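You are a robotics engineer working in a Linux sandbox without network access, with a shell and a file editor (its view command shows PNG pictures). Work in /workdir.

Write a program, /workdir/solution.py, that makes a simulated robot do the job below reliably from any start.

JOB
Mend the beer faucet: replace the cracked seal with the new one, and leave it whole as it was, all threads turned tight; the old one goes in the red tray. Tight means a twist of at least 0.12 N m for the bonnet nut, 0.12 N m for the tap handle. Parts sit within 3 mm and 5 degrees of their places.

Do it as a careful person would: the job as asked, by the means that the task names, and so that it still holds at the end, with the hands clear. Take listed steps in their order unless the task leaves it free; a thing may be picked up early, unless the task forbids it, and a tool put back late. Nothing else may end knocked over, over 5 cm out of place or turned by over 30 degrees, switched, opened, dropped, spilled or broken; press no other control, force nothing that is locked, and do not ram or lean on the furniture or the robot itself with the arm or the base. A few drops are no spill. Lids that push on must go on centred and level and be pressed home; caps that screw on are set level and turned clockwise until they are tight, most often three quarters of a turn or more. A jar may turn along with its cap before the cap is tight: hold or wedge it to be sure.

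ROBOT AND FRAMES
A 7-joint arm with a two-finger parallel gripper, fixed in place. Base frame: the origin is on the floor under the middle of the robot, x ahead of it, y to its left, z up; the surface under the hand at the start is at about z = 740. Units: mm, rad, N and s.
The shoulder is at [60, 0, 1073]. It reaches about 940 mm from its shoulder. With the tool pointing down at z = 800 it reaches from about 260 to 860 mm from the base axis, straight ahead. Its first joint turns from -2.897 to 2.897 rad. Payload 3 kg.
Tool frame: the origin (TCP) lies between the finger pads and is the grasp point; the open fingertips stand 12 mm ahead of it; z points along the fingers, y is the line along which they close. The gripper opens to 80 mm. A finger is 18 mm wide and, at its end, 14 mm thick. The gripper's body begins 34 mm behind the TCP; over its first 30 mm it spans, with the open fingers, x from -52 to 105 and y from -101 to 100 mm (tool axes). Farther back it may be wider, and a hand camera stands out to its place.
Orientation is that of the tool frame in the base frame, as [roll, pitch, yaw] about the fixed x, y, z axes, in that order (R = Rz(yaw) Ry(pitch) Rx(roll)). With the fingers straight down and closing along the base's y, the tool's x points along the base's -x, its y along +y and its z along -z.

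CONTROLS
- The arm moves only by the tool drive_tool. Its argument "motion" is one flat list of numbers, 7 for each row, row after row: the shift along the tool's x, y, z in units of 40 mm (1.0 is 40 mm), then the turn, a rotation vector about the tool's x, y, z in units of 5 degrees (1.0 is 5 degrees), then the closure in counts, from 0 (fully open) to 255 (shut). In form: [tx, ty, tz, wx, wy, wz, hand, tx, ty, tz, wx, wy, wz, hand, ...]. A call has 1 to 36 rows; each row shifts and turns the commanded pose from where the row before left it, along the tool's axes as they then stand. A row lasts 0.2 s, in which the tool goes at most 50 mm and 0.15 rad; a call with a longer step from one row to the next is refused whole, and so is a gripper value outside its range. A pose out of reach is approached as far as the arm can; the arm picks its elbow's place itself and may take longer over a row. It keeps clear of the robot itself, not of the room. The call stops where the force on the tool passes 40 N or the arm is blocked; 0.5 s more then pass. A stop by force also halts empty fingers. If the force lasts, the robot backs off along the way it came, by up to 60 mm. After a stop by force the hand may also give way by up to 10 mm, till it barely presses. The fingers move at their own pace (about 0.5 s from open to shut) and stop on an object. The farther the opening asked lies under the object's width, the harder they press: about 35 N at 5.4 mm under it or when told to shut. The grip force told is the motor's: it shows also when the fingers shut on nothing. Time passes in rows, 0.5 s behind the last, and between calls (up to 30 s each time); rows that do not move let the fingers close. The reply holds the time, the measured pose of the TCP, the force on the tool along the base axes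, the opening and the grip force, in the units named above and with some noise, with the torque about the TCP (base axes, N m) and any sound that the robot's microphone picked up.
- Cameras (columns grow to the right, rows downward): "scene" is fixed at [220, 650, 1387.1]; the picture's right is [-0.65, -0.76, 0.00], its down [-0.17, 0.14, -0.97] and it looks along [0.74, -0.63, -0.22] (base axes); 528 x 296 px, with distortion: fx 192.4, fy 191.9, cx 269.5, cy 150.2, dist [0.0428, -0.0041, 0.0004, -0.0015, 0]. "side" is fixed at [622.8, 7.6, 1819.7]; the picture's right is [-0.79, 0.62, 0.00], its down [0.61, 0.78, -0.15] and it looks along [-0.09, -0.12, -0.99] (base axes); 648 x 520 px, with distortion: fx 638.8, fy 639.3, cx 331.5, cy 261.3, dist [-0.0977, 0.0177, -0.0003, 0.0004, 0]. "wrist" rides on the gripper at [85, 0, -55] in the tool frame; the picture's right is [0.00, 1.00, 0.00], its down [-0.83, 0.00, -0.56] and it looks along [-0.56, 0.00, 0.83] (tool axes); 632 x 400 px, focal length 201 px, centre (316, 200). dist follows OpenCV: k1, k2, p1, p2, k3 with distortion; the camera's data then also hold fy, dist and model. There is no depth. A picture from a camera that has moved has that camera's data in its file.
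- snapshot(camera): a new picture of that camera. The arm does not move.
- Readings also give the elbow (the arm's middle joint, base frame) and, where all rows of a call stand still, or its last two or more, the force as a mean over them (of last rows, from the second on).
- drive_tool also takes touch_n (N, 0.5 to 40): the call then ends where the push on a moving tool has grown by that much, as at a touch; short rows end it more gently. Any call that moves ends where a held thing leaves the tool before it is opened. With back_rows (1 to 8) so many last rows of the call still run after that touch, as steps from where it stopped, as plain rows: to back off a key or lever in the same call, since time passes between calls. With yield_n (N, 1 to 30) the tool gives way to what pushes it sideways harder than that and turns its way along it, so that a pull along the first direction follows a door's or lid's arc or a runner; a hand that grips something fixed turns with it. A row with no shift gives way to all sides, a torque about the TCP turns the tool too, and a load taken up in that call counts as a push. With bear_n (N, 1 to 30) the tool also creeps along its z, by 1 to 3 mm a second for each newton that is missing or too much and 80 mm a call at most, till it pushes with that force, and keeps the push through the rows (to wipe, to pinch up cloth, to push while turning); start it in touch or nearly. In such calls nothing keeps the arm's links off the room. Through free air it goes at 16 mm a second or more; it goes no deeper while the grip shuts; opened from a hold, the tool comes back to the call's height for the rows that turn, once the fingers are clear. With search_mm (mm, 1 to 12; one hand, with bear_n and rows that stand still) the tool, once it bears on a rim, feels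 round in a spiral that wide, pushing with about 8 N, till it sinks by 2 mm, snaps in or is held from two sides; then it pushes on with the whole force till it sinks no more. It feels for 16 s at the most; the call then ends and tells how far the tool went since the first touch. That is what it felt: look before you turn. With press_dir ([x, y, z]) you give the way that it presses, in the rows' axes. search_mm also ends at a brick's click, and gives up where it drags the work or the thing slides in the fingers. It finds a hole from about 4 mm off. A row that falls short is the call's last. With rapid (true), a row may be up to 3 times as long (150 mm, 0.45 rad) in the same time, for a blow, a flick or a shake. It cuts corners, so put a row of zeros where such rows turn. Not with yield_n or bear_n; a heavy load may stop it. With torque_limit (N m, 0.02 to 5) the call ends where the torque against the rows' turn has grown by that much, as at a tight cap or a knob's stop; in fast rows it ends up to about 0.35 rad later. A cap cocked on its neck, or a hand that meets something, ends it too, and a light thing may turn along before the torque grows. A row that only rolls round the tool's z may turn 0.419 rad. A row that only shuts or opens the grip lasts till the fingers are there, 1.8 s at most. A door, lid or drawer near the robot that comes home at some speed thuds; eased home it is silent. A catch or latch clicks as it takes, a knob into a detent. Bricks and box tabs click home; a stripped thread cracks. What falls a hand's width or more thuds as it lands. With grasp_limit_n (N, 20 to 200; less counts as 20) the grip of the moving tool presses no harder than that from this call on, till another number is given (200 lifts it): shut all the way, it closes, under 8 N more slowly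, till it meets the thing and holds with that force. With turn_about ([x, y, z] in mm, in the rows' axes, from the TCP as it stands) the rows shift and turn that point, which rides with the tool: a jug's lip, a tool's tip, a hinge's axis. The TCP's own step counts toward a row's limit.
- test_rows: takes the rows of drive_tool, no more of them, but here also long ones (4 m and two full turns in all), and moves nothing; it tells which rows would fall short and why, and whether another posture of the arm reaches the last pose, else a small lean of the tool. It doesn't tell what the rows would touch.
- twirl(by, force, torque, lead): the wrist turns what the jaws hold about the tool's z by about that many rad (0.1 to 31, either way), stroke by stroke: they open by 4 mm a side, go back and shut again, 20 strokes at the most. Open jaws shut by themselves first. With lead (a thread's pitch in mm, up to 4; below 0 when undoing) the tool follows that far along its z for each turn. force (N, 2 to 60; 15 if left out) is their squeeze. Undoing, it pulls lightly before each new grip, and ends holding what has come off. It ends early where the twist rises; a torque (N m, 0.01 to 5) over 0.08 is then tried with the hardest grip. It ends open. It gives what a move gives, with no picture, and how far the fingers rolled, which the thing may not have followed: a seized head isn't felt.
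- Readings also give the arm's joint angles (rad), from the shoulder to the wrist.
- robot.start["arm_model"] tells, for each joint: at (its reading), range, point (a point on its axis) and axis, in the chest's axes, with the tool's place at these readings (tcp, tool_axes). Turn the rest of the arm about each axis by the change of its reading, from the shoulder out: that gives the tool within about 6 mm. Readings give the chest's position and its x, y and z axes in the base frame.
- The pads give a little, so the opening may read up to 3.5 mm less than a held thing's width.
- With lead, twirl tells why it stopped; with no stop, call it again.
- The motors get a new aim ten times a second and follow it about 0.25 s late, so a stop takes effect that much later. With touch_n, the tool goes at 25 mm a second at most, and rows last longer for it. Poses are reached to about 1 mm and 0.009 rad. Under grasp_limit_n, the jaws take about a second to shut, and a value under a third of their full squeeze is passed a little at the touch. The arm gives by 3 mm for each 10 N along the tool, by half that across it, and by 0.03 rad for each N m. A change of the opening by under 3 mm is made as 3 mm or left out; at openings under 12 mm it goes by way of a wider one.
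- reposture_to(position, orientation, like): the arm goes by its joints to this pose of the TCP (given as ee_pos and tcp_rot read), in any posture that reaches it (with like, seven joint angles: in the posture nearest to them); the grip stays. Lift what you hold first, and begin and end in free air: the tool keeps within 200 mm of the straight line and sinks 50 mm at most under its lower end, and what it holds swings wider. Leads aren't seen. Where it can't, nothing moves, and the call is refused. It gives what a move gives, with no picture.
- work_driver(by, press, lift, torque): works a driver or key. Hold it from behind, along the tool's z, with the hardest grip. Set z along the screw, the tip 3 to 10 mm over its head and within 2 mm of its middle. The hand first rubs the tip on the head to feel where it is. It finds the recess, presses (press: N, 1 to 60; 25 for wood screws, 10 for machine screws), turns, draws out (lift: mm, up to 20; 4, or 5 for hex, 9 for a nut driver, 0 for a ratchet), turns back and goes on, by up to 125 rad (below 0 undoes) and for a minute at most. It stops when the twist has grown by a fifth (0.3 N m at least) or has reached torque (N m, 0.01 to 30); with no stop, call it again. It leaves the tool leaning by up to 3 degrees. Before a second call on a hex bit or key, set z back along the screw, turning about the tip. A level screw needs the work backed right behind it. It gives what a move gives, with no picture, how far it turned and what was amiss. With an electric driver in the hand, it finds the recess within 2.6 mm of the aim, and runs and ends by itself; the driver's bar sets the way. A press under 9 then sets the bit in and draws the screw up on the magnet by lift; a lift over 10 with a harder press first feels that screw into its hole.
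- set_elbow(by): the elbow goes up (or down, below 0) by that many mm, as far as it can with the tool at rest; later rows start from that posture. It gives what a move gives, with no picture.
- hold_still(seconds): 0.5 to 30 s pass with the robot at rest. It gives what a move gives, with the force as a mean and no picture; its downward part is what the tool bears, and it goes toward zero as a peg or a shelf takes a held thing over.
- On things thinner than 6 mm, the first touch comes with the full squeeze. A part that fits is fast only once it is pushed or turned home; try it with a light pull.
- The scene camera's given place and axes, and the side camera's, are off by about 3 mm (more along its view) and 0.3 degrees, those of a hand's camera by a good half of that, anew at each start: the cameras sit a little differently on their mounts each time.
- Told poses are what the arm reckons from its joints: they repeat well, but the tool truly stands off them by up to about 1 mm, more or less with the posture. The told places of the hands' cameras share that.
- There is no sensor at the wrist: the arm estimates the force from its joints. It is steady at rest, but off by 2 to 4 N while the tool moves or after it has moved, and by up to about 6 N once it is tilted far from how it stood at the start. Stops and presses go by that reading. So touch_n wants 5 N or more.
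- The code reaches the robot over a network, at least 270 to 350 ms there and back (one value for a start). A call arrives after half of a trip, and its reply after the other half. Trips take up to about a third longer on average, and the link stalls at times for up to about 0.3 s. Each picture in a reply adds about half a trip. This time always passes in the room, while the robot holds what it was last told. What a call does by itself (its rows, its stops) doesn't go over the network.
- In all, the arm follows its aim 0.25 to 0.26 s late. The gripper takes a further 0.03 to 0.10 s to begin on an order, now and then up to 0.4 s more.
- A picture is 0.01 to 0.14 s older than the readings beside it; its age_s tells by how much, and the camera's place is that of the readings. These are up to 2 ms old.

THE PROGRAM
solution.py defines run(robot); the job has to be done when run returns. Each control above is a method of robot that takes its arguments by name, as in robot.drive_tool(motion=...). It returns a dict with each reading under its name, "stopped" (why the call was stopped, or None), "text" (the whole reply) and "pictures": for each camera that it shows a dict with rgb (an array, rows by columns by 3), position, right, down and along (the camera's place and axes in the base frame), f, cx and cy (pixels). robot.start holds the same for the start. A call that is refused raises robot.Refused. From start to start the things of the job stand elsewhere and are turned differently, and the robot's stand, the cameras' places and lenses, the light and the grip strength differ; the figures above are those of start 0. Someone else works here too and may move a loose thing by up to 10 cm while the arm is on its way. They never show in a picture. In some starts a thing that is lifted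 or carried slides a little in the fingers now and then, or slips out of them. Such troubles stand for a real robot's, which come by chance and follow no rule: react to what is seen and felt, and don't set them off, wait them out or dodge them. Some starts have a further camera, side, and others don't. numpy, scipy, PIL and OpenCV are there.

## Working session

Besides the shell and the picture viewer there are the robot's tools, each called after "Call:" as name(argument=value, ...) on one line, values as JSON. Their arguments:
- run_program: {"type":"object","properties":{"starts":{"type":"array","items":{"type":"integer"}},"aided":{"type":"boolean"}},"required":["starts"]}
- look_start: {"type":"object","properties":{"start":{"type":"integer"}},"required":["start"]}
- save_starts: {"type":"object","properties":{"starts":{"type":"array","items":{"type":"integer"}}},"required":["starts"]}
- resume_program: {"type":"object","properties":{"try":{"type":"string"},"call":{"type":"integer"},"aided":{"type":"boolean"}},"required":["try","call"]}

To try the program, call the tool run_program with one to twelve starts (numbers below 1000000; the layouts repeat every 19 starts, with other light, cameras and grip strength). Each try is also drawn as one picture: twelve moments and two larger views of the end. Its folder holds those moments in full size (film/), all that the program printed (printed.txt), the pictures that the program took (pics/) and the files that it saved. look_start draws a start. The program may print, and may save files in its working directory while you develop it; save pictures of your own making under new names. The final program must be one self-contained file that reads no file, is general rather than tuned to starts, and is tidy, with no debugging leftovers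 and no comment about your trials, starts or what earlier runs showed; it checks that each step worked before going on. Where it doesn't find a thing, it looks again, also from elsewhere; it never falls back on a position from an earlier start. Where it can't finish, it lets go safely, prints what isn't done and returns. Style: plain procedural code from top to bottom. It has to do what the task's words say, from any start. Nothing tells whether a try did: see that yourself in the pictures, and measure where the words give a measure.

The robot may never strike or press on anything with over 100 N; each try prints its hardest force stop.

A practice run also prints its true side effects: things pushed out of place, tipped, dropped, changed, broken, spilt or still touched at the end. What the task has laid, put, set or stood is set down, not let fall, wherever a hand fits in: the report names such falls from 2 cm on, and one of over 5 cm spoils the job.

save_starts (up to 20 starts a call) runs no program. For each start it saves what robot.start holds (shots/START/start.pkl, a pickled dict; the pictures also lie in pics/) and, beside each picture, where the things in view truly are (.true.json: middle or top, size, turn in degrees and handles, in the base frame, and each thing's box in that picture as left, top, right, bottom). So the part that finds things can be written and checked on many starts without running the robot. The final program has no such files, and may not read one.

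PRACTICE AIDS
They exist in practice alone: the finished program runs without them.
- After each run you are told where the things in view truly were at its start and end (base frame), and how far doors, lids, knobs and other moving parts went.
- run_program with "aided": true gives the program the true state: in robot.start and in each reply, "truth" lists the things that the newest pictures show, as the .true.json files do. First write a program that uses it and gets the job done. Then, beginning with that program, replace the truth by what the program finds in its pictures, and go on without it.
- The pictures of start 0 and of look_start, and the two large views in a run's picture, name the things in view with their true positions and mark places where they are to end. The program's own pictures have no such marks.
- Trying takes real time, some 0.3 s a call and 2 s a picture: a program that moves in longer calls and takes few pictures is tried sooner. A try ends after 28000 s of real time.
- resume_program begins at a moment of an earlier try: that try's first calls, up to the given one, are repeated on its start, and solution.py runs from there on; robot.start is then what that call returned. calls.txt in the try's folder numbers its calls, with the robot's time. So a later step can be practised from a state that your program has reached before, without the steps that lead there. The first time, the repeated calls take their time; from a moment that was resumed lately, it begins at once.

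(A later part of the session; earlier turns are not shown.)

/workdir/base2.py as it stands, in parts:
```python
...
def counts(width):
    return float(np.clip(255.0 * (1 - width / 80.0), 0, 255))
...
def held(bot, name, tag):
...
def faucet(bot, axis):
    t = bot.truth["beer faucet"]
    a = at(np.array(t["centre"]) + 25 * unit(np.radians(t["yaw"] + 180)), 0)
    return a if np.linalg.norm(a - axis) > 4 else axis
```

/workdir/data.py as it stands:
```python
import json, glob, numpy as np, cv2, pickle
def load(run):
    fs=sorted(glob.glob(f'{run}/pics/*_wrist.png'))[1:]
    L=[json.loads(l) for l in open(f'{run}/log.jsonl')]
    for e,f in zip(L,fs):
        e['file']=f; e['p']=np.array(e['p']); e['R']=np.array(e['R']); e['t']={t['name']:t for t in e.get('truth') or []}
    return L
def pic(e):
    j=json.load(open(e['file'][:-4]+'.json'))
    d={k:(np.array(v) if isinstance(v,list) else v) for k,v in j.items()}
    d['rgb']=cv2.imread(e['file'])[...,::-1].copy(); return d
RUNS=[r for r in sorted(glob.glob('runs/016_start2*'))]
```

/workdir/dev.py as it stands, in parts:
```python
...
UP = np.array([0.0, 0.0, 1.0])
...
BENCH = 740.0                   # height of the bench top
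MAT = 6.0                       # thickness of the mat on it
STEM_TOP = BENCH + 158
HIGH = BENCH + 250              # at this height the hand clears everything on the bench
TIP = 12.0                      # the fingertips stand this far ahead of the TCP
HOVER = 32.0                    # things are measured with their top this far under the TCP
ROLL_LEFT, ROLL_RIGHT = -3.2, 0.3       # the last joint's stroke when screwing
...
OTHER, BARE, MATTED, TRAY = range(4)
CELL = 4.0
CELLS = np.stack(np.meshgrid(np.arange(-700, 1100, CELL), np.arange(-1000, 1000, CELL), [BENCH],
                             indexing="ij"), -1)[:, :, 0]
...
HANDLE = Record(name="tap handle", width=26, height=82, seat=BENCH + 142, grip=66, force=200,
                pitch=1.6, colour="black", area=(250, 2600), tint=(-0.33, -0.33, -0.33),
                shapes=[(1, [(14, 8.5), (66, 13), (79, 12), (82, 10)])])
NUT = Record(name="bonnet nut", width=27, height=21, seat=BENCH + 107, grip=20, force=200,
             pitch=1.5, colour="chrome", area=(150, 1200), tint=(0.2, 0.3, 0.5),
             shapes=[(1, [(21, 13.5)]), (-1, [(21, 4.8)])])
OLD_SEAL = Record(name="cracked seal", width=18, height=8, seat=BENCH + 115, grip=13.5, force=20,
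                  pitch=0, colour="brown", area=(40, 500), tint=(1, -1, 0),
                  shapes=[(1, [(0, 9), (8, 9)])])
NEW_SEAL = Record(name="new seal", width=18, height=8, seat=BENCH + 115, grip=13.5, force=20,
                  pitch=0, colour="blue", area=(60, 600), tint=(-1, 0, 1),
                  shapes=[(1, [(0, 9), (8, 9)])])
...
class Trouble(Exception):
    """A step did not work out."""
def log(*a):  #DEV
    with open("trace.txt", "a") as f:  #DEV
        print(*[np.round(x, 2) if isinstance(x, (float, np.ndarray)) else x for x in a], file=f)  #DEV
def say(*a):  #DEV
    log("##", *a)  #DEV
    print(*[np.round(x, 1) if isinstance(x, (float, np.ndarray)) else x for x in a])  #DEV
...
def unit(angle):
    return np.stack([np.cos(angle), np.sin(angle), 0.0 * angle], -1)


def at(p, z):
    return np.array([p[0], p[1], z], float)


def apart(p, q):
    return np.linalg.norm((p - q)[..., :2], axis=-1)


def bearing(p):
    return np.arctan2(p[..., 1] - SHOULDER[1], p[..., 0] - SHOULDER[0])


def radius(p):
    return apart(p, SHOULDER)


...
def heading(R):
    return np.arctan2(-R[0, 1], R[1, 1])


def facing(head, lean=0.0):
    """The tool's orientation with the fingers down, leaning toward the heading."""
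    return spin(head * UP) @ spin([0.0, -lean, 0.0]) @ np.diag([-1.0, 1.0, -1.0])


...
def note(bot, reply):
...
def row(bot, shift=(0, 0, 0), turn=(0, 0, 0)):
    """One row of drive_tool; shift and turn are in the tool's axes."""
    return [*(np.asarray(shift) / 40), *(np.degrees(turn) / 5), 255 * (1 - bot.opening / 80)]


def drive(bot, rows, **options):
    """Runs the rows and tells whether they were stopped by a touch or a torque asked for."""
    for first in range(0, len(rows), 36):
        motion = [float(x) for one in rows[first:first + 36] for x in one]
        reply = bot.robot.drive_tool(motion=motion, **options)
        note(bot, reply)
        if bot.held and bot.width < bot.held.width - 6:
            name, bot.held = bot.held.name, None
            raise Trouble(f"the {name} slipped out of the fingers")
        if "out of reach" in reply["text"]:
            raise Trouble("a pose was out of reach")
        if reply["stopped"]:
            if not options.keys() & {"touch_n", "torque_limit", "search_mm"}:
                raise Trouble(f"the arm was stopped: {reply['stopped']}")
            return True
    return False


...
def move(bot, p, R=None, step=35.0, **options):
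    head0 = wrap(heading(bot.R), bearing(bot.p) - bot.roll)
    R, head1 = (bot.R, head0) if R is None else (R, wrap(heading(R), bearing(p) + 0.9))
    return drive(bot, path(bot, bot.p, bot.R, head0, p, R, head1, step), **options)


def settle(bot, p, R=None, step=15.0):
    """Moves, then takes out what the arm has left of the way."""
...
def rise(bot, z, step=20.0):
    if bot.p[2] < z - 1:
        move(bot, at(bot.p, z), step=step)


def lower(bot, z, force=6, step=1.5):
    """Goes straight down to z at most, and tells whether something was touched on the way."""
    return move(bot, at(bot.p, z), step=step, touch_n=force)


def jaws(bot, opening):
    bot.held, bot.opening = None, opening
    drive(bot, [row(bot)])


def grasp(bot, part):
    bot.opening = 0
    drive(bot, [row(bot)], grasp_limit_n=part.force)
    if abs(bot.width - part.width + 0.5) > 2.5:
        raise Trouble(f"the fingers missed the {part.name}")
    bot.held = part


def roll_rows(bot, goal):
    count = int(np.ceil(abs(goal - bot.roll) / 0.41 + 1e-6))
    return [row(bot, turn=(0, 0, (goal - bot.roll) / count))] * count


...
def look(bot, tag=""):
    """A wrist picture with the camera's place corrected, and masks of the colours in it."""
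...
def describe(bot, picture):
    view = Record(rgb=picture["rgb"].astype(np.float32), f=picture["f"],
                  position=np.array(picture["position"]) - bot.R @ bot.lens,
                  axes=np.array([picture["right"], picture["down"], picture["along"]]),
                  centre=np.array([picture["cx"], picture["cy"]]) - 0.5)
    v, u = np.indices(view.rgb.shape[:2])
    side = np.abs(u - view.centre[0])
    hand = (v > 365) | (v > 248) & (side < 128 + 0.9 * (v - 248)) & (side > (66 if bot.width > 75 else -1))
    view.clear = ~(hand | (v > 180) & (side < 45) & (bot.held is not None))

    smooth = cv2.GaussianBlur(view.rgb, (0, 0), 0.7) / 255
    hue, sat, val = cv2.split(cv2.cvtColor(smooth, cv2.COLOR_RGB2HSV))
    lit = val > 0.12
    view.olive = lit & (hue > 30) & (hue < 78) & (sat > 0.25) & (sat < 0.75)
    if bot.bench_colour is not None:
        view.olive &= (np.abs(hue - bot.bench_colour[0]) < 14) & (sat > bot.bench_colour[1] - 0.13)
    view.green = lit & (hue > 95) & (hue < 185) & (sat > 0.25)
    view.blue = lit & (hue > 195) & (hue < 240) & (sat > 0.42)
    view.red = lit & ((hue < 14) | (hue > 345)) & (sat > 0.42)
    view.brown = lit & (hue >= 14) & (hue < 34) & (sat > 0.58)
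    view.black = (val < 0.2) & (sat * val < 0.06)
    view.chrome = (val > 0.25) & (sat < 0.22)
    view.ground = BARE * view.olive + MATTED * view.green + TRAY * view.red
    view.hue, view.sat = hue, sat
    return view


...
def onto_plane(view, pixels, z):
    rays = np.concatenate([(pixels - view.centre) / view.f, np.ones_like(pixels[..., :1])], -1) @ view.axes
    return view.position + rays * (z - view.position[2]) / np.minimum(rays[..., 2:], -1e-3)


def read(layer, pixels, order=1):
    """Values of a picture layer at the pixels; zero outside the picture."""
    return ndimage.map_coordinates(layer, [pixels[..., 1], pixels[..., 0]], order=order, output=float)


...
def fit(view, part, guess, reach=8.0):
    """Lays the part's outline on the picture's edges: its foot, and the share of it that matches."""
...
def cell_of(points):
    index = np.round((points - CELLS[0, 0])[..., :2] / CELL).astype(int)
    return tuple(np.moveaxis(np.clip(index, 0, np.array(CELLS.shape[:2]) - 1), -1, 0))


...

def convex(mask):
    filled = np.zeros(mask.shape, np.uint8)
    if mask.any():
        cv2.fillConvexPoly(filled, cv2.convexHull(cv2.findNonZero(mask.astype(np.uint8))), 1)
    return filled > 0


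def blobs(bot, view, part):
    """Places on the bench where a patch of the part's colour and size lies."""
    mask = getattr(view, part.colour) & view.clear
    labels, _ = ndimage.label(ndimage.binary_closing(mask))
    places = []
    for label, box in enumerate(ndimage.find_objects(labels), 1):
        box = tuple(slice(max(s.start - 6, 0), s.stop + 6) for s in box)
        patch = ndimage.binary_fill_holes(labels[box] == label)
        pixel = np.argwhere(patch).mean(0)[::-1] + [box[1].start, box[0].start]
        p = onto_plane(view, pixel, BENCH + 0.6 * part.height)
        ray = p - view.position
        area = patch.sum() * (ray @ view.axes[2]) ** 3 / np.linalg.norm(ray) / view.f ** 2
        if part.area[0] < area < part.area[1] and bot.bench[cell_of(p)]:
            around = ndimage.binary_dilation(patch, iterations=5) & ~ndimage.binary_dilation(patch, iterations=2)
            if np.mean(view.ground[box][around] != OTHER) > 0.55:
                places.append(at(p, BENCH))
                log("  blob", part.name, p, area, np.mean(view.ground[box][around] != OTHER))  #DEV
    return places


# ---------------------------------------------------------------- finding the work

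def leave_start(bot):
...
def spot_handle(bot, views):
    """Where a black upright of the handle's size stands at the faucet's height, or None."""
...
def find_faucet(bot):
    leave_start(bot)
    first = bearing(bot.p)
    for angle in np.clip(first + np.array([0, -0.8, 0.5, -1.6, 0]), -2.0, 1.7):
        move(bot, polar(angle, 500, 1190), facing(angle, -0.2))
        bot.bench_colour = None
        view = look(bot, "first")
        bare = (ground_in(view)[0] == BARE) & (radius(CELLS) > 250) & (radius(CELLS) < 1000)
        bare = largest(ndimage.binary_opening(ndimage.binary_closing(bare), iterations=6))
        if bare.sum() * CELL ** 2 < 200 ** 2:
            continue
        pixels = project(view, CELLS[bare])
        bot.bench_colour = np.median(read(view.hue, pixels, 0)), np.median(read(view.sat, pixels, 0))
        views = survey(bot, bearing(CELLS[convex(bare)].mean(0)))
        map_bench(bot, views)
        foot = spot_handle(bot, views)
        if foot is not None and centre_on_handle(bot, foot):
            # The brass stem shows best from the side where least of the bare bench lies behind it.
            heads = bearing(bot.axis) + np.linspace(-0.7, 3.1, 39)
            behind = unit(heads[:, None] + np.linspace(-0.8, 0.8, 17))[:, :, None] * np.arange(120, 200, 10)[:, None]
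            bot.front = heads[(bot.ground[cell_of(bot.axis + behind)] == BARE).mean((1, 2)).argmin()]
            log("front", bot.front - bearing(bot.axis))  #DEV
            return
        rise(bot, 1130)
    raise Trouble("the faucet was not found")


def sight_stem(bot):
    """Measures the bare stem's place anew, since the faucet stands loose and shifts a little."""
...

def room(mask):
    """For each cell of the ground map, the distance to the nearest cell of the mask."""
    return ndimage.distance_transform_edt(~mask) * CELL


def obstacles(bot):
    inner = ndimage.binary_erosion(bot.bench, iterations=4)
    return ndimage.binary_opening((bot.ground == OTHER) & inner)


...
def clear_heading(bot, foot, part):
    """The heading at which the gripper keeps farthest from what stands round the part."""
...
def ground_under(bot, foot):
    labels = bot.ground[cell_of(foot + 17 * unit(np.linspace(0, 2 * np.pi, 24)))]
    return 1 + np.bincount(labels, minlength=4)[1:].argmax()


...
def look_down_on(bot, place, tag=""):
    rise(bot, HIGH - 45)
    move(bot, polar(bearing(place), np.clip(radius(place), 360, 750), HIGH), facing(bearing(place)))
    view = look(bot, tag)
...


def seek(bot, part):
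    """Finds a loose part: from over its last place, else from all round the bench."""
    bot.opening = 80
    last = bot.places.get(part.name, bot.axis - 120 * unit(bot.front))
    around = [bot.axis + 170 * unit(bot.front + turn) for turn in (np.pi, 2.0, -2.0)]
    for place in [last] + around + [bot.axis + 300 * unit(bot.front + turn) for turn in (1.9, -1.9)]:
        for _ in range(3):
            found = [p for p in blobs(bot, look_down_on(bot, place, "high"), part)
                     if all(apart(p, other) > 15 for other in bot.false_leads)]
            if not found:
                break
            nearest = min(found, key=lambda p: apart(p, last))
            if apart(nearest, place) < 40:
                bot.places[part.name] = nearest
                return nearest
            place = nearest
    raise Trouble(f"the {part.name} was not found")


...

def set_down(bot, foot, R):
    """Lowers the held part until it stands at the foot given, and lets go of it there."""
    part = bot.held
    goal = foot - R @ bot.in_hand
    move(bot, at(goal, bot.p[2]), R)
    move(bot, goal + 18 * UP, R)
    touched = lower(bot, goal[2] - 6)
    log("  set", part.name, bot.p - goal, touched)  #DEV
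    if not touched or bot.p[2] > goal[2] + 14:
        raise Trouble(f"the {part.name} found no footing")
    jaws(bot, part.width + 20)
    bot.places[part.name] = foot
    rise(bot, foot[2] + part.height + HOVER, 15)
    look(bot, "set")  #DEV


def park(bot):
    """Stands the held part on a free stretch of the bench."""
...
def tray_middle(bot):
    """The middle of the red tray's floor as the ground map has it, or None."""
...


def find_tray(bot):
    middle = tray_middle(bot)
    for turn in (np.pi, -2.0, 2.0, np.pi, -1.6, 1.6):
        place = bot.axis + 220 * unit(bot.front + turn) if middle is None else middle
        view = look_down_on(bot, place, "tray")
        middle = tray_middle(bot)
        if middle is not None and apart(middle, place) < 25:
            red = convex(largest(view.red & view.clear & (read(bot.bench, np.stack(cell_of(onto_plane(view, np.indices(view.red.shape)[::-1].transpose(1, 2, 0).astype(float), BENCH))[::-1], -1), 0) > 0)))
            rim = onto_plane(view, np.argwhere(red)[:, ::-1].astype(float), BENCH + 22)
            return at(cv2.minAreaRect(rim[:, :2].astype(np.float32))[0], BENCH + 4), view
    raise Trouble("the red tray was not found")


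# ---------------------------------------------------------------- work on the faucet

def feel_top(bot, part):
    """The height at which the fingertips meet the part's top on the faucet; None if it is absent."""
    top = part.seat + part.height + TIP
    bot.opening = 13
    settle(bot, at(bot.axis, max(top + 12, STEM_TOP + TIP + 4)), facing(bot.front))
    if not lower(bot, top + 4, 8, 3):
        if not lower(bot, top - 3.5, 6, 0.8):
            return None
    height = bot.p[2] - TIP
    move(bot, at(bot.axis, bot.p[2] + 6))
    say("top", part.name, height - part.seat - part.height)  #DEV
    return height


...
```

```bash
    pixels = project(view, CELLS[bare])
    bot.bench_colour = np.median(read(view.hue, pixels, 0)), np.median(read(view.sat, pixels, 0))
    ax=at(T['tap handle']['centre'],0)
    views=[V(e) for e in L[1:4]]; map_bench(bot,views); foot=spot_handle(bot,views); bot.axis=ax
    heads = bearing(bot.axis) + np.linspace(-0.7, 3.1, 39)
    behind = unit(heads[:, None] + np.linspace(-0.8, 0.8, 17))[:, :, None] * np.arange(120, 200, 10)[:, None]
    front = heads[(bot.ground[cell_of(bot.axis + behind)] == BARE).mean((1, 2)).argmin()]
    print(r[-3:],'area',round((bare.sum()*16)**.5),'db %.2f'%(bearing(CELLS[convex(bare)].mean(0))-bearing(ax)),np.array(bot.bench_colour)*[1,100],'handle',None if foot is None else (foot-ax)[:2],'front %.2f'%wrap(front-np.radians(T['bonnet nut']['yaw']+90)),'tray',(tray_middle(bot)-T['faucet scrap']['top'])[:2],'seal',[[(b-T['new seal']['centre'])[:2] for b in blobs(bot,v,NEW_SEAL)] for v in views],'%.1fs'%(time.time()-t0))
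    im=np.array([[60,60,60],[60,140,160],[80,160,40],[40,40,220]],np.uint8)[bot.ground]; im[~bot.bench]//=2
    bot.places['s']=np.array(T['new seal']['centre'])
    for part,c in ((HANDLE,(255,0,255)),(NUT,(255,255,255))):
        sc=parking_scores(bot,part); b=np.unravel_index(sc.argmax(),sc.shape); bot.places[part.name]=CELLS[b]; cv2.circle(im,(int(b[1]),int(b[0])),4,c,-1)
    i,j=cell_of(ax); cv2.circle(im,(int(j),int(i)),3,(0,255,255),-1)
    ims.append(cv2.resize(cv2.getRectSubPix(im,(280,280),(float(j),float(i))),None,fx=1.5,fy=1.5,interpolation=0))
    out=[]
    for e in L:
        if e['tag'] in('high','tray') and e['names'][0] in e['t']:
            part={p.name:p for p in (HANDLE,NUT,NEW_SEAL,OLD_SEAL)}[e['names'][0]]
            out.append(f"{part.name} {[(b-e['t'][part.name]['centre'])[:2] for b in blobs(bot,V(e),part)]}")
    print('      ',' | '.join(out).replace('array',''))
ims.append(ims[0]*0)
cv2.imwrite('v/a.png',np.vstack([np.hstack(ims[i:i+4]) for i in (0,4,8)]))
E
python3 ev2.py | sed 's/array//g'
```

```text
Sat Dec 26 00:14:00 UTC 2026
200 area 505 db -0.13 [40.1 48.6] handle [-1.  2.] front 0.02 tray [ 6.2 -2.2] seal [[([-5.4,  2. ])], [([-0.8,  1.6])], [([4. , 2.9])]] 0.4s
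       cracked seal [([-15.1, -61. ]), ([-55.3, -18.6]), ([ 32.1, -52.4]), ([ 2. , -2.8]), ([-7.1, 64.4]), ([29.2, 53.5])] | new seal [([ 3.2, -0.1])] | bonnet nut [([ 1. , -2.2]), ([473.9, -67.3])] | tap handle [([-164.5,  182.3]), ([2.2, 0.1]), ([82.7, 29.3])]
201 area 396 db 0.12 [46.4 39.7] handle [3. 2.] front 0.01 tray [-3.1 -1. ] seal [[([-0.3,  2.8])], [([-0.9,  2.7])], [([-2.2,  2.5])]] 0.3s
       cracked seal [([1. , 1.2])] | new seal [([-1.5,  1.5])] | bonnet nut [([1.8, 1.6])] | tap handle [([  5.7, -10.6]), ([  83.9, -382.8])]
202 area 524 db -0.29 [39.9 47.7] handle [ 3. -6.] front 1.11 tray [-1.9 -9.5] seal [[([-1.6, -1.2])], [([-0.4, -3.1])], []] 0.3s
       cracked seal [([-48.6,  15.2]), ([  3.4, -58.3]), ([ 1.3, -1.6]), ([52.4, 27.7])] | new seal [([-0.2, -0.3])] | bonnet nut [([1.2, 0.2])] | tap handle [([-68.3, -81.1]), ([-17.5,   4.8])]
203 area 528 db -0.09 [41.  49.2] handle [-5.  4.] front 0.05 tray [ 2.5 -1.4] seal [[([2.1, 1.7])], [([0.7, 2.2])], [([-0.4,  2.4])]] 0.3s
       cracked seal [([-24.3,  24.7]), ([ -5. , -52.2]), ([3.5, 1.3]), ([ 79.2, 231.5])] | new seal [([0.5, 1.7])] | bonnet nut [([2.6, 2.2])] | tap handle [([-11.8,  -1.9])]
204 area 484 db -0.05 [37.1 49.7] handle [-3. -6.] front -0.07 tray [6.  5.5] seal [[([-3.3,  2.1])], [([-1.3,  2.2])], [([-0.4,  2.6])]] 0.3s
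       cracked seal [([-26.6, -32. ]), ([1.2, 2.3]), ([ 58.1, -24.4]), ([16.3, 61.3]), ([-111.5,  225.8])] | new seal [([0. , 1.8])] | bonnet nut [([1.2, 3.4])] | tap handle [([3.2, 6.3]), ([-173.8,  197.4])]
205 area 402 db -0.30 [44.7 41. ] handle [-3.  0.] front 0.03 tray [ 1.  -0.2] seal [[([1. , 0.7])], [([1.1, 1.8])], [([0.4, 2.7])]] 0.3s
       cracked seal [([-47.3,  -0.7]), ([3.9, 0.1]), ([41.5, 56.6])] | new seal [([ 1.9, -0. ])] | bonnet nut [([3.8, 0.7])] | tap handle [([  5. , -11.9]), ([  68.1, -378.9])]
206 area 442 db -0.14 [58.8 36.6] handle [-5. -6.] front -0.06 tray [ 5.6 -5. ] seal [[([-0.1,  4.3])], [([1.1, 3.5])], [([2.8, 2.8])]] 0.3s
       cracked seal [([-48.1,  -1.3]), ([ 3.9, -1.4]), ([62.7, 22. ])] | new seal [([2.2, 2.1])] | bonnet nut [([3.5, 0.2]), ([ 271.2, -345.8])] | tap handle [([-21.2, 241.9]), ([5.3, 0.4]), ([ 82.5, -35.4])]
207 area 504 db -0.09 [41.7 44.1] handle [-3. -3.] front -0.04 tray [ 8.4 -0.8] seal [[([-6.3,  5.6])], [([-2.6,  3.5])], [([0.1, 3.1])]] 0.3s
       cracked seal [([-43.8, -26.9]), ([2.1, 1.3]), ([-5.2, 73.1]), ([31.7, 56.4])] | new seal [([1.5, 3.1])] | bonnet nut [([2. , 3.5])] | tap handle [([-191.5,  151.7]), ([4. , 4.5]), ([61.9, 11.5])]
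208 area 379 db 0.22 [45.6 43.1] handle [-5. -4.] front -0.02 tray [ 0.1 -4.6] seal [[([-1.3,  7.6])], [([0.5, 5.4])], [([2.5, 2.6])]] 0.3s
       cracked seal [([-49.9,   2.2]), ([ 2.9, -1. ]), ([43. , 54.6])] | new seal [([ 3.9, -1.3])] | bonnet nut [([2.6, 0.3])] | bonnet nut [([ 3. , -0.1]), ([ 102.1, -233.8]), ([ 269.7, -353.6])] | tap handle [([ 5.8, -0.3]), ([ 13.1, 257.6])]
209 area 519 db -0.16 [40.4 44.8] handle [-7.  2.] front -0.05 tray [-3.4 -2.5] seal [[([2. , 4.3])], [([0.9, 2.6])], [([-0.3,  1.3])]] 0.3s
       cracked seal [([-35.3,  35.9]), ([13. , 63.1]), ([ 1.1, -0.4]), ([61.1, 10.4])] | new seal [([2.1, 0.5])] | bonnet nut [([ 1.2, -0.1])] | tap handle [([ 3.1, -1.1]), ([189.3, 181.8])]
210 area 530 db -0.14 [41.9 49. ] handle [-5. -4.] front -0.07 tray [ 4.9 -2.2] seal [[([0.4, 0.2])], [], [([-0.1,  0.4])]] 0.3s
       cracked seal [([-40.6, -25. ]), ([ 39.2, -39.7]), ([1.9, 0.1]), ([24.1, 52.6]), ([-107. ,  205.7]), ([-111.3,  233.1])] | new seal [([-0.2, -0.2])] | bonnet nut [([0.8, 1.5]), ([ 506.8, -268.4])] | tap handle [([ -4.3, -12.5])]
```

View /workdir/v/a.png

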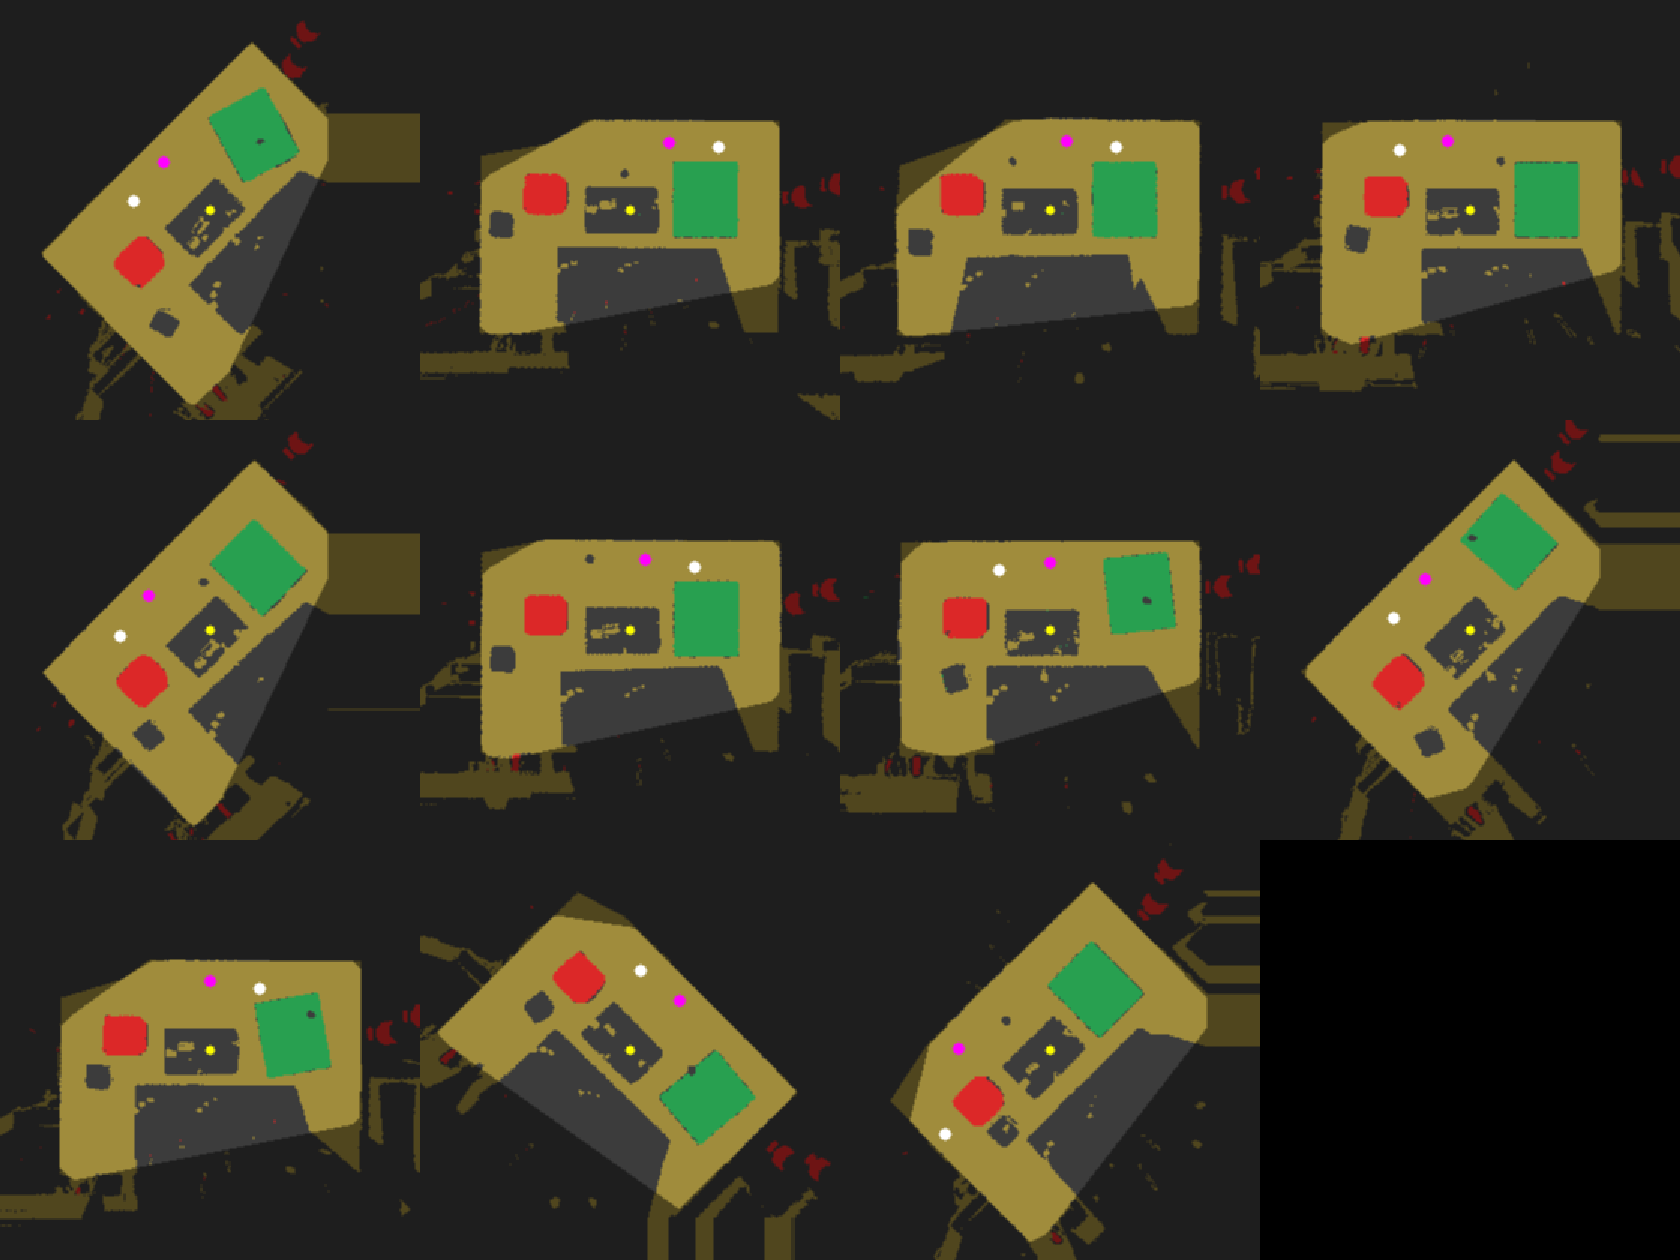

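```bash
cd /workdir; python3 - <<'E'
s=open('dev.py').read()
def rep(a,b,n=1):
    global s
    assert s.count(a)>=1,a
    s=s.replace(a,b)
def between(a,b,new):
    global s
    i=s.index(a); j=s.index(b,i) if b else len(s)
    s=s[:i]+new+s[j:]
rep("np.arange(-700, 1100, CELL), np.arange(-1000, 1000, CELL)","np.arange(-700, 1150, CELL), np.arange(-1100, 1100, CELL)")
rep("""            # The brass stem shows best from the side where least of the bare bench lies behind it.""","""            # The brass stem hardly shows against the bench, but well against the leaflet behind it.""")
rep("""bot.front = heads[(bot.ground[cell_of(bot.axis + behind)] == BARE).mean((1, 2)).argmin()]""","""bot.front = heads[(bot.ground[cell_of(bot.axis + behind)] == OTHER).mean((1, 2)).argmax()]""")
between("def blobs(","# ---------------------------------------------------------------- finding",'''def blobs(bot, view, part):
    """Places on the bench where a patch of the part's colour and size lies."""
    mask = ndimage.binary_fill_holes(ndimage.binary_closing(getattr(view, part.colour) & view.clear))
    labels, _ = ndimage.label(ndimage.binary_opening(mask, iterations=part.width // 8))
    off_bench = room(bot.bench)
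    places = []
    for label, box in enumerate(ndimage.find_objects(labels), 1):
        box = tuple(slice(max(s.start - 7, 0), s.stop + 7) for s in box)
        patch = labels[box] == label
        pixel = np.argwhere(patch).mean(0)[::-1] + [box[1].start, box[0].start]
        p = onto_plane(view, pixel, BENCH + 0.6 * part.height)
        ray = p - view.position
        area = patch.sum() * (ray @ view.axes[2]) ** 3 / np.linalg.norm(ray) / view.f ** 2
        if part.area[0] < area < part.area[1] and off_bench[cell_of(p)] < 60:
            around = ndimage.binary_dilation(patch, iterations=6) & ~ndimage.binary_dilation(patch, iterations=3)
            if np.mean(view.ground[box][around] != OTHER) > 0.55:
                places.append(at(p, BENCH))
                log("  blob", part.name, p, area, np.mean(view.ground[box][around] != OTHER))  #DEV
    return places


''')
between("def room(mask)","def obstacles","")
rep("def convex(mask):",'''def room(mask):
    """For each cell of the ground map, the distance to the nearest cell of the mask."""
    return ndimage.distance_transform_edt(~mask) * CELL


def convex(mask):''')
between("def seek(bot, part)","def set_down",'''def seek(bot, part, false_leads):
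    """Finds a loose part: from over its last place, else from all round the faucet."""
    bot.opening = 80
    last = bot.places.get(part.name, bot.axis - 120 * unit(bot.front))
    around = [bot.axis + r * unit(bot.front + turn)
              for r, turn in ((170, np.pi), (170, 1.9), (170, -1.9), (310, 1.8), (310, -1.8))]
    for place in [last] + around:
        for _ in range(3):
            found = [p for p in blobs(bot, look_down_on(bot, place, "high"), part)
                     if all(apart(p, lead) > 15 for lead in false_leads)]
            if not found:
                break
            nearest = min(found, key=lambda p: apart(p, last))
            if apart(nearest, place) < 40:
                bot.places[part.name] = nearest
                return at(nearest, BENCH + {BARE: 0, MATTED: MAT, TRAY: 4}[ground_under(bot, nearest)])
            place = nearest
    raise Trouble(f"the {part.name} was not found")


def hover_over(bot, part):
    """Brings the open hand close over the upright part. Gives its foot and the hand's lean."""
    false_leads = []
    for _ in range(5):
        foot = seek(bot, part, false_leads)
        lean = float(np.clip((radius(foot) - 760) / 200, 0, 0.35))
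        R = facing(bearing(foot) if lean else clear_heading(bot, foot, part), lean)
        bot.opening = part.width + 22
        move(bot, at(foot - 200 * lean * unit(bearing(foot)), HIGH), R)
        for _ in range(3):
            move(bot, foot + part.height * UP - HOVER * R[:, 2], R)
            found, match = fit(look(bot, "hover"), part, foot, 14)
            if match < 0.65:
                break
            if apart(found, foot) < 4:
                return found, R, lean
            foot = found
        say("no match at hover", part.name)  #DEV
        false_leads.append(foot)
        move(bot, at(foot - 200 * lean * unit(bearing(foot)), HIGH - 45))
    raise Trouble(f"the {part.name} does not stand upright")


def pick(bot, part):
    """Takes a part from the bench."""
    foot, R, lean = hover_over(bot, part)
    goal = foot + part.height / 2 * UP - (part.grip - part.height / 2) * R[:, 2]
    settle(bot, goal + (part.height - part.grip + TIP + 5) * UP, R)
    if part.pitch:
        blocked = lower(bot, goal[2], 10, 4)
    else:
        # A seal is so flat that the fingertips are first set on the ground beside it.
        lower(bot, goal[2] - 5, 6, 1)
        log("  touch", bot.p - goal)  #DEV
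        blocked, goal[2] = bot.p[2] > goal[2] + 3, bot.p[2] + 1.5
    if blocked:
        raise Trouble(f"the fingers met something at the {part.name}")
    settle(bot, goal, R)
    grasp(bot, part)
    bot.in_hand, bot.lean = bot.R.T @ (foot - bot.p) * [1, 0, 1], lean
    look(bot, "gripped")  #DEV
    move(bot, bot.p + 25 * UP - 40 * lean * unit(bearing(foot)), step=10)


''')
between("def find_tray(bot)","# ---------------------------------------------------------------- work",'''def find_tray(bot):
    middle = tray_middle(bot)
    for turn in (np.pi, -2.0, 2.0, np.pi, -1.6, 1.6):
        place = bot.axis + 220 * unit(bot.front + turn) if middle is None else middle
        look_down_on(bot, place, "tray")
        middle = tray_middle(bot)
        if middle is not None and apart(middle, place) < 25:
            return middle
    raise Trouble("the red tray was not found")


''')
rep('''    bot.held, bot.opening = None, opening
''','''    bot.held, bot.in_hand, bot.opening = None, None, opening
''')
rep('''            name, bot.held = bot.held.name, None
''','''            name, bot.held, bot.in_hand = bot.held.name, None, None
''')
between("def feel_top(",None,'''def sight_handle(bot):
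    """Measures the faucet's place anew by the handle, and tells whether the handle is on it."""
    bot.opening = 80
    rise(bot, HIGH)
    move(bot, at(bot.axis, HANDLE.seat + HANDLE.height + HOVER), facing(bot.front))
    found, match = fit(look(bot, "handle"), HANDLE, at(bot.axis, HANDLE.seat))
    if match > 0.6:
        # A handle that sits high seems shifted along the view, so only the sideways part counts.
        bot.axis = bot.axis + bot.R[:, 1] * [1, 1, 0] * ((found - bot.axis) * [1, 1, 0] @ bot.R[:, 1])
    return match > 0.35


def feel_top(bot, part, force=6):
    """The height of the part's top on the faucet, by the fingertips; None if it is not there."""
    if not (part is HANDLE and sight_handle(bot)):
        sight_stem(bot)
        if part is HANDLE:
            return None
    top = part.seat + part.height + TIP
    bot.opening = 13
    settle(bot, at(bot.axis, max(top + 19, STEM_TOP + TIP + 4)), facing(bot.front))
    lower(bot, top + 4, 8, 3)
    if not lower(bot, top - 3.5, force, 0.8):
        return None
    height = bot.p[2] - TIP
    move(bot, at(bot.axis, bot.p[2] + 6))
    say("top", part.name, height - part.seat - part.height)  #DEV
    return height


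def unscrew(bot, part, top):
    """Turns the part left, stroke by stroke, until it follows a lift. Gives how high it came."""
    for _ in range(18):
        jaws(bot, part.width + 16)
        drive(bot, roll_rows(bot, ROLL_RIGHT))
        settle(bot, at(bot.axis, top - part.height + part.grip), facing(heading(bot.R)))
        grasp(bot, part)
        start = bot.roll
        drive(bot, roll_rows(bot, ROLL_LEFT))
        top += part.pitch * (start - bot.roll) / (2 * np.pi)
        before = bot.p[2]
        drive(bot, [row(bot, (0, 0, -2))] * 2)
        log("  stroke", top, "rise", bot.p[2] - before)  #DEV
        if bot.p[2] - before > 2.0:
            return top
        drive(bot, [row(bot, (0, 0, 4))])
    raise Trouble(f"the {part.name} does not come off")


def screw(bot, part, travel):
    """Turns the part right, stroke by stroke, until the torque stops two strokes in a row."""
    stopped_before = False
    while travel > -3 * part.pitch:
        jaws(bot, part.width + 14)
        drive(bot, roll_rows(bot, ROLL_LEFT))
        move(bot, at(bot.axis, part.seat + part.grip + max(travel, 0)), facing(heading(bot.R)))
        grasp(bot, part)
        drive(bot, [row(bot, (0, 0, 1))])
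        start = bot.roll
        stopped = drive(bot, roll_rows(bot, ROLL_RIGHT), torque_limit=0.3 if travel > -0.5 else 0.24)
        travel -= part.pitch * max(bot.roll - start, 0.3) / (2 * np.pi)
        log("  stroke", travel, stopped)  #DEV
        if stopped and stopped_before and bot.roll - start < 0.8:
            say("tight", part.name, travel)  #DEV
            return
        stopped_before = stopped
    raise Trouble(f"the {part.name} does not turn tight")


def take_off(bot, part, top):
    """Frees the part whose top was felt at that height, and lifts it off the stem."""
    bot.tops.setdefault(part.seat, top)
    if part.pitch:
        bot.travel.setdefault(part.name, unscrew(bot, part, top) - bot.tops[part.seat])
    else:
        jaws(bot, part.width + 18)
        settle(bot, at(bot.axis, max(top - part.height, part.seat) + part.grip), facing(bot.front))
        grasp(bot, part)
    bot.in_hand, bot.lean = part.grip * UP, 0.0
    rise(bot, STEM_TOP + part.grip + 24, 7)


def slide_on(bot, part):
    """Lowers the held part over the stem as far as it goes without turning."""
    R = facing(bearing(bot.axis) if bot.lean else bot.front, bot.lean)
    over = at(bot.axis, STEM_TOP) - R @ bot.in_hand
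    home = over[2] - STEM_TOP + part.seat + bot.travel.get(part.name, 0)
    move(bot, at(bot.p - 80 * bot.lean * unit(bearing(bot.p)), over[2] + 26))
    move(bot, over + 26 * UP, R)
    look(bot, "over stem")  #DEV
    for _ in range(2):
        settle(bot, over + 9 * UP, R)
        for searches in range(3):
            touched = lower(bot, home - 7, 7)
            say("slide", part.name, bot.p[2] - home, touched)  #DEV
            if touched and bot.p[2] < home + 5:
                return
            if not touched or searches == 2:
                break
            drive(bot, [row(bot)] * 10, bear_n=8, search_mm=5)
        rise(bot, over[2] + 9, 7)
    raise Trouble(f"the {part.name} does not go onto the stem")


# ---------------------------------------------------------------- the job

def remove(bot, part):
    top = feel_top(bot, part)
    if top is not None:
        take_off(bot, part, top)
        park(bot)
    elif part.seat not in bot.tops:
        raise Trouble(f"the {part.name} was not felt on the faucet")


def discard(bot, part):
    top = feel_top(bot, part)
    if top is not None:
        take_off(bot, part, top)
    else:
        pick(bot, part)
    middle = find_tray(bot)
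    set_down(bot, middle, facing(clear_heading(bot, middle, part), bot.lean))
    rise(bot, BENCH + 110)
    if not any(apart(p, middle) < 25 for p in blobs(bot, look(bot, "in tray"), part)):
        raise Trouble(f"the {part.name} was not seen in the tray")


def put_on(bot, part):
    top = feel_top(bot, part)
    if top is None:
        pick(bot, part)
        slide_on(bot, part)
        del bot.places[part.name]
    if part.pitch:
        screw(bot, part, bot.travel[part.name] if top is None else top - bot.tops[part.seat])
    jaws(bot, part.width + 18)
    top = feel_top(bot, part)
    if top is not None and top > bot.tops[part.seat] + 1.5 and not part.pitch:
        feel_top(bot, part, force=20)
        top = feel_top(bot, part)
    if top is None:
        raise Trouble(f"the {part.name} is not on the faucet")
    if top > bot.tops[part.seat] + 1.5:
        take_off(bot, part, top)
        raise Trouble(f"the {part.name} did not go all the way home")


def clear_hand(bot):
    """Empties the hand and takes it up: a loose part is stood on the bench, a fast one let go."""
    if bot.in_hand is not None:
        rise(bot, STEM_TOP + bot.held.grip + 24, 10)
        park(bot)
    elif bot.p[2] < HIGH:
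        jaws(bot, min(bot.width + 16, 80))
    rise(bot, HIGH)


def run(robot):
    bot = Record(robot=robot, opening=80, held=None, in_hand=None, lens=np.zeros(3), bench_colour=None,
                 places={}, tops={}, travel={})
    bot.n = 0  #DEV
    note(bot, robot.start)
    steps = [("find the faucet", find_faucet, ()),
             ("take off the tap handle", remove, (HANDLE,)),
             ("take off the bonnet nut", remove, (NUT,)),
             ("lay the cracked seal in the red tray", discard, (OLD_SEAL,)),
             ("fit the new seal", put_on, (NEW_SEAL,)),
             ("screw the bonnet nut tight", put_on, (NUT,)),
             ("screw the tap handle tight", put_on, (HANDLE,))]
    failures = 0
    while steps and failures < 5:
        words, step, arguments = steps[0]
        try:
            if failures:
                clear_hand(bot)
            step(bot, *arguments)
            steps, failures = steps[1:], 0
        except (Trouble, robot.Refused) as trouble:
            print(f"Trying to {words}: {trouble}.")
            log("## TROUBLE", trouble)  #DEV
            failures += 1
    try:
        clear_hand(bot)
        rise(bot, HIGH + 60)
    except (Trouble, robot.Refused) as trouble:
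        print(f"Clearing the hand: {trouble}.")
    look(bot, "done")  #DEV
    print("Not done: " + "; ".join(words for words, _, _ in steps) if steps else "The faucet is mended.")
''')
rep('''bot.places[part.name] = nearest
                return at''','''bot.places[part.name] = nearest
                return at''')
rep('''        foot = spot_handle(bot, views)
''','''        foot = spot_handle(bot, views)
        seals = [p for view in views for p in blobs(bot, view, NEW_SEAL)]
        if seals:
            bot.places[NEW_SEAL.name] = seals[len(seals) // 2]
''')
open('dev.py','w').write(s)
E
sed -i "s/if e\['tag'\] in('high','tray') and/if e['tag'] in('high','tray','set') and/" ev2.py; python3 ev2.py | sed 's/array//g' | cut -c1-420
```

```text
200 area 506 db -0.13 [40.1 48.6] handle [-1.  2.] front 0.02 tray [ 6.2 -2.2] seal [[([-5.7,  1.9])], [([-1. ,  1.8])], [([4.5, 3. ])]] 0.4s
       tap handle [([4.1, 0.5]), ([-108.5,  459.4])] | bonnet nut [([4.3, 0.9])] | cracked seal [([ 4.1, -0.8]), ([ 198.2, -109.3]), ([ 189.8, -118.9])] | cracked seal [([ 1.9, -2.8])] | new seal [([ 3.2, -0. ])] | bonnet nut [([ 0.9, -2.1]), ([478.7, -69.9])] | tap handle [([2.3, 0.1])]
201 area 396 db 0.12 [46.4 39.7] handle [3. 2.] front 0.01 tray [-3.1 -1. ] seal [[([-0.2,  2.5])], [([-0.9,  2.6])], [([-2. ,  2.2])]] 0.3s
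       tap handle [([1.3, 0.5])] | bonnet nut [([4.6, 0.9]), ([ 131.2, -223.9])] | cracked seal [([2.7, 0.9])] | cracked seal [([0.8, 1.6])] | new seal [([-1.5,  1.5])] | bonnet nut [([1.7, 1.6])] | tap handle [([2.7, 1.5]), ([  84.6, -382.6])]
202 area 524 db -0.29 [39.9 47.7] handle [ 3. -6.] front 1.11 tray [-1.9 -9.5] seal [[([-2. , -1.3])], [([-0.4, -3.1])], [([ 1.8, -4. ])]] 0.3s
       tap handle [([-23.9,   0.1]), ([   8.6, -200.1])] | bonnet nut [([ 7.3, -0.7]), ([ 140.4, -227. ])] | cracked seal [([ 5. , -1.5])] | cracked seal [([ 1.4, -1.6])] | new seal [([-0.1, -0.4])] | bonnet nut [([1.1, 0.1])] | tap handle [([-17.5,   5. ])]
203 area 528 db -0.09 [41.  49.2] handle [-5.  4.] front 0.05 tray [ 2.5 -1.4] seal [[([2. , 1.6])], [([0.6, 1.9])], [([-0.4,  2.7])]] 0.4s
       tap handle [([   4.4, -193.2]), ([-20.1,   1.2])] | bonnet nut [([6.3, 2. ]), ([  75.4, -266.5])] | cracked seal [([5.7, 0.7])] | cracked seal [([3.5, 1.3])] | new seal [([0.6, 1.8])] | bonnet nut [([2.6, 2.2])] | tap handle [([-12.4,  -1.3])]
204 area 484 db -0.05 [37.1 49.7] handle [-3. -6.] front -0.07 tray [6.  5.5] seal [[([-3.1,  2.4])], [([-1. ,  2.1])], [([-0.7,  2.7])]] 0.4s
       tap handle [([5. , 6.3])] | bonnet nut [([5.8, 7.1])] | cracked seal [([4.5, 4.9])] | cracked seal [([1.1, 2.4]), ([ 181.8, -112.8]), ([-114.1,  239.7])] | new seal [([-0.1,  1.8])] | bonnet nut [([1.2, 3.4])] | tap handle [([2.9, 6.6])]
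205 area 402 db -0.30 [44.7 41. ] handle [-3.  0.] front 0.03 tray [ 1.  -0.2] seal [[([1.1, 0.7])], [([1.3, 1.7])], [([0.4, 2.6])]] 0.3s
       tap handle [([ 4.5, -0.4])] | bonnet nut [([8., 0.]), ([  90.3, -184. ])] | cracked seal [([ 6.4, -0.9])] | cracked seal [([3.9, 0.1])] | new seal [([2., 0.])] | bonnet nut [([3.8, 0.7])] | tap handle [([5.8, 0.9]), ([  68.3, -378.8])]
206 area 442 db -0.14 [58.8 36.6] handle [-5. -6.] front -0.06 tray [ 5.6 -5. ] seal [[([-0.1,  4.5])], [([1.2, 3.9])], [([2.8, 2.9])]] 0.3s
       tap handle [([ 6. , -0.7]), ([236. , 399.3])] | bonnet nut [([6.7, 0.2])] | cracked seal [] | cracked seal [([ 3. , -1.3])] | new seal [([2.2, 2.2])] | bonnet nut [([3.6, 0.3])] | tap handle [([5.4, 0.4])]
207 area 504 db -0.09 [41.7 44.1] handle [-3. -3.] front -0.04 tray [ 8.4 -0.8] seal [[([-6.3,  5.6])], [([-2.5,  3.6])], [([-0.2,  3.2])]] 0.3s
       tap handle [([-108.6,  468.1])] | bonnet nut [([6.4, 7.1])] | cracked seal [([5.5, 4.6])] | cracked seal [([2.1, 1.4])] | new seal [([1.5, 3.1])] | bonnet nut [([2. , 3.6])] | tap handle [([4. , 4.4]), ([61.3, 11.3])]
208 area 379 db 0.22 [45.6 43.1] handle [-5. -4.] front -0.02 tray [ 0.1 -4.6] seal [[([-1.1,  7.6])], [([0.3, 5.8])], [([2.5, 2.8])]] 0.4s
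       tap handle [([ 6.1, -1.7]), ([256.2, 413.9])] | bonnet nut [([ 7.4, -0.7]), ([ 114.4, -188.5])] | cracked seal [([ 6.2, -1.5])] | cracked seal [([ 2.9, -0.9])] | new seal [([ 3.9, -1.1])] | bonnet nut [([2.6, 0.4])] | bonnet nut [([2.9, 0. ]), ([ 102.4, -234. ]), ([ 269.8, -354.3])] | tap handle [([ 6. , -0.3])]
209 area 519 db -0.16 [40.4 44.8] handle [-7.  2.] front -0.05 tray [-3.4 -2.5] seal [[([2.1, 4.2])], [([1.3, 2.7])], [([0. , 1.1])]] 0.4s
       tap handle [([ 1.5, -0.5])] | bonnet nut [([ 2.4, -2. ])] | cracked seal [([ 2.1, -1.5])] | cracked seal [([ 1.1, -0.4])] | new seal [([2.1, 0.5])] | bonnet nut [([1.1, 0.1])] | tap handle [([ 3.1, -1.2])]
210 area 531 db -0.14 [41.9 49. ] handle [-5. -4.] front -0.07 tray [ 4.9 -2.2] seal [[([0.7, 0. ])], [([-0.3,  0.4])], [([-0.2,  0.2])]] 0.4s
       tap handle [([-15.4, -15.9]), ([ 152.3, -124.3])] | bonnet nut [([4.3, 4.5])] | cracked seal [([3.8, 1.6])] | cracked seal [([1.8, 0.1]), ([-111.5,  233.5])] | new seal [([-0.2, -0.2])] | bonnet nut [([0.9, 1.4]), ([ 506.7, -268. ])] | tap handle [([ -4.4, -12.7])]
```

```bash
cd /workdir; python3 - <<'E'
s=open('dev.py').read()
s=s.replace('''    view.olive = lit & (hue > 30) & (hue < 78) & (sat > 0.25) & (sat < 0.75)
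    if bot.bench_colour is not None:
        view.olive &= (np.abs(hue - bot.bench_colour[0]) < 14) & (sat > bot.bench_colour[1] - 0.13)
''','''    view.olive = lit & (hue > 30) & (hue < 78) & (sat > 0.25) & (sat < 0.75)
    if bot.bench_colour is not None:
        bench_hue, bench_sat = bot.bench_colour
        view.olive &= (np.abs(hue - bench_hue) < 14) & (sat > bench_sat - 0.13)
        view.brown = lit & (hue >= 14) & (hue < bench_hue - 7) & (sat > bench_sat + 0.1)
''').replace('''    view.brown = lit & (hue >= 14) & (hue < 34) & (sat > 0.58)
''','').replace("rise(bot, BENCH + 110)","rise(bot, BENCH + 150)")
open('dev.py','w').write(s)
E
python3 ev2.py | grep -o "cracked seal [^|]*" | sed 's/array//g' | cut -c1-150; cp dev.py solution.py
```

```text
cracked seal [([ 4.1, -0.8]), ([ 184.2, -106.8])] 
cracked seal [([ 1.9, -2.8])] 
cracked seal [([2.7, 0.9]), ([  69.4, -225. ])] 
cracked seal [([0.8, 1.6]), ([ 85.6, 245.7])] 
cracked seal [([ 5. , -1.5])] 
cracked seal [([ 1.4, -1.6])] 
cracked seal [([5.7, 0.7])] 
cracked seal [([3.5, 1.3])] 
cracked seal [([4.5, 4.9])] 
cracked seal [([1.1, 2.4]), ([-109.8,  213.9])] 
cracked seal [([ 6.4, -0.9])] 
cracked seal [([3.9, 0.1]), ([  47.7, -206.7])] 
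cracked seal [([ 5.2, -1.4]), ([  59.2, -208.4])] 
cracked seal [([ 3. , -1.3])] 
cracked seal [([5.5, 4.6])] 
cracked seal [([2.1, 1.4])] 
cracked seal [([ 6.2, -1.5]), ([  50.2, -196.1])] 
cracked seal [([ 2.9, -0.9]), ([ 81.4, 236.8])] 
cracked seal [([ 2.1, -1.5])] 
cracked seal [([ 1.1, -0.4])] 
cracked seal [([3.8, 1.6])] 
cracked seal [([1.8, 0.1]), ([-111.3,  233.3])] 
```

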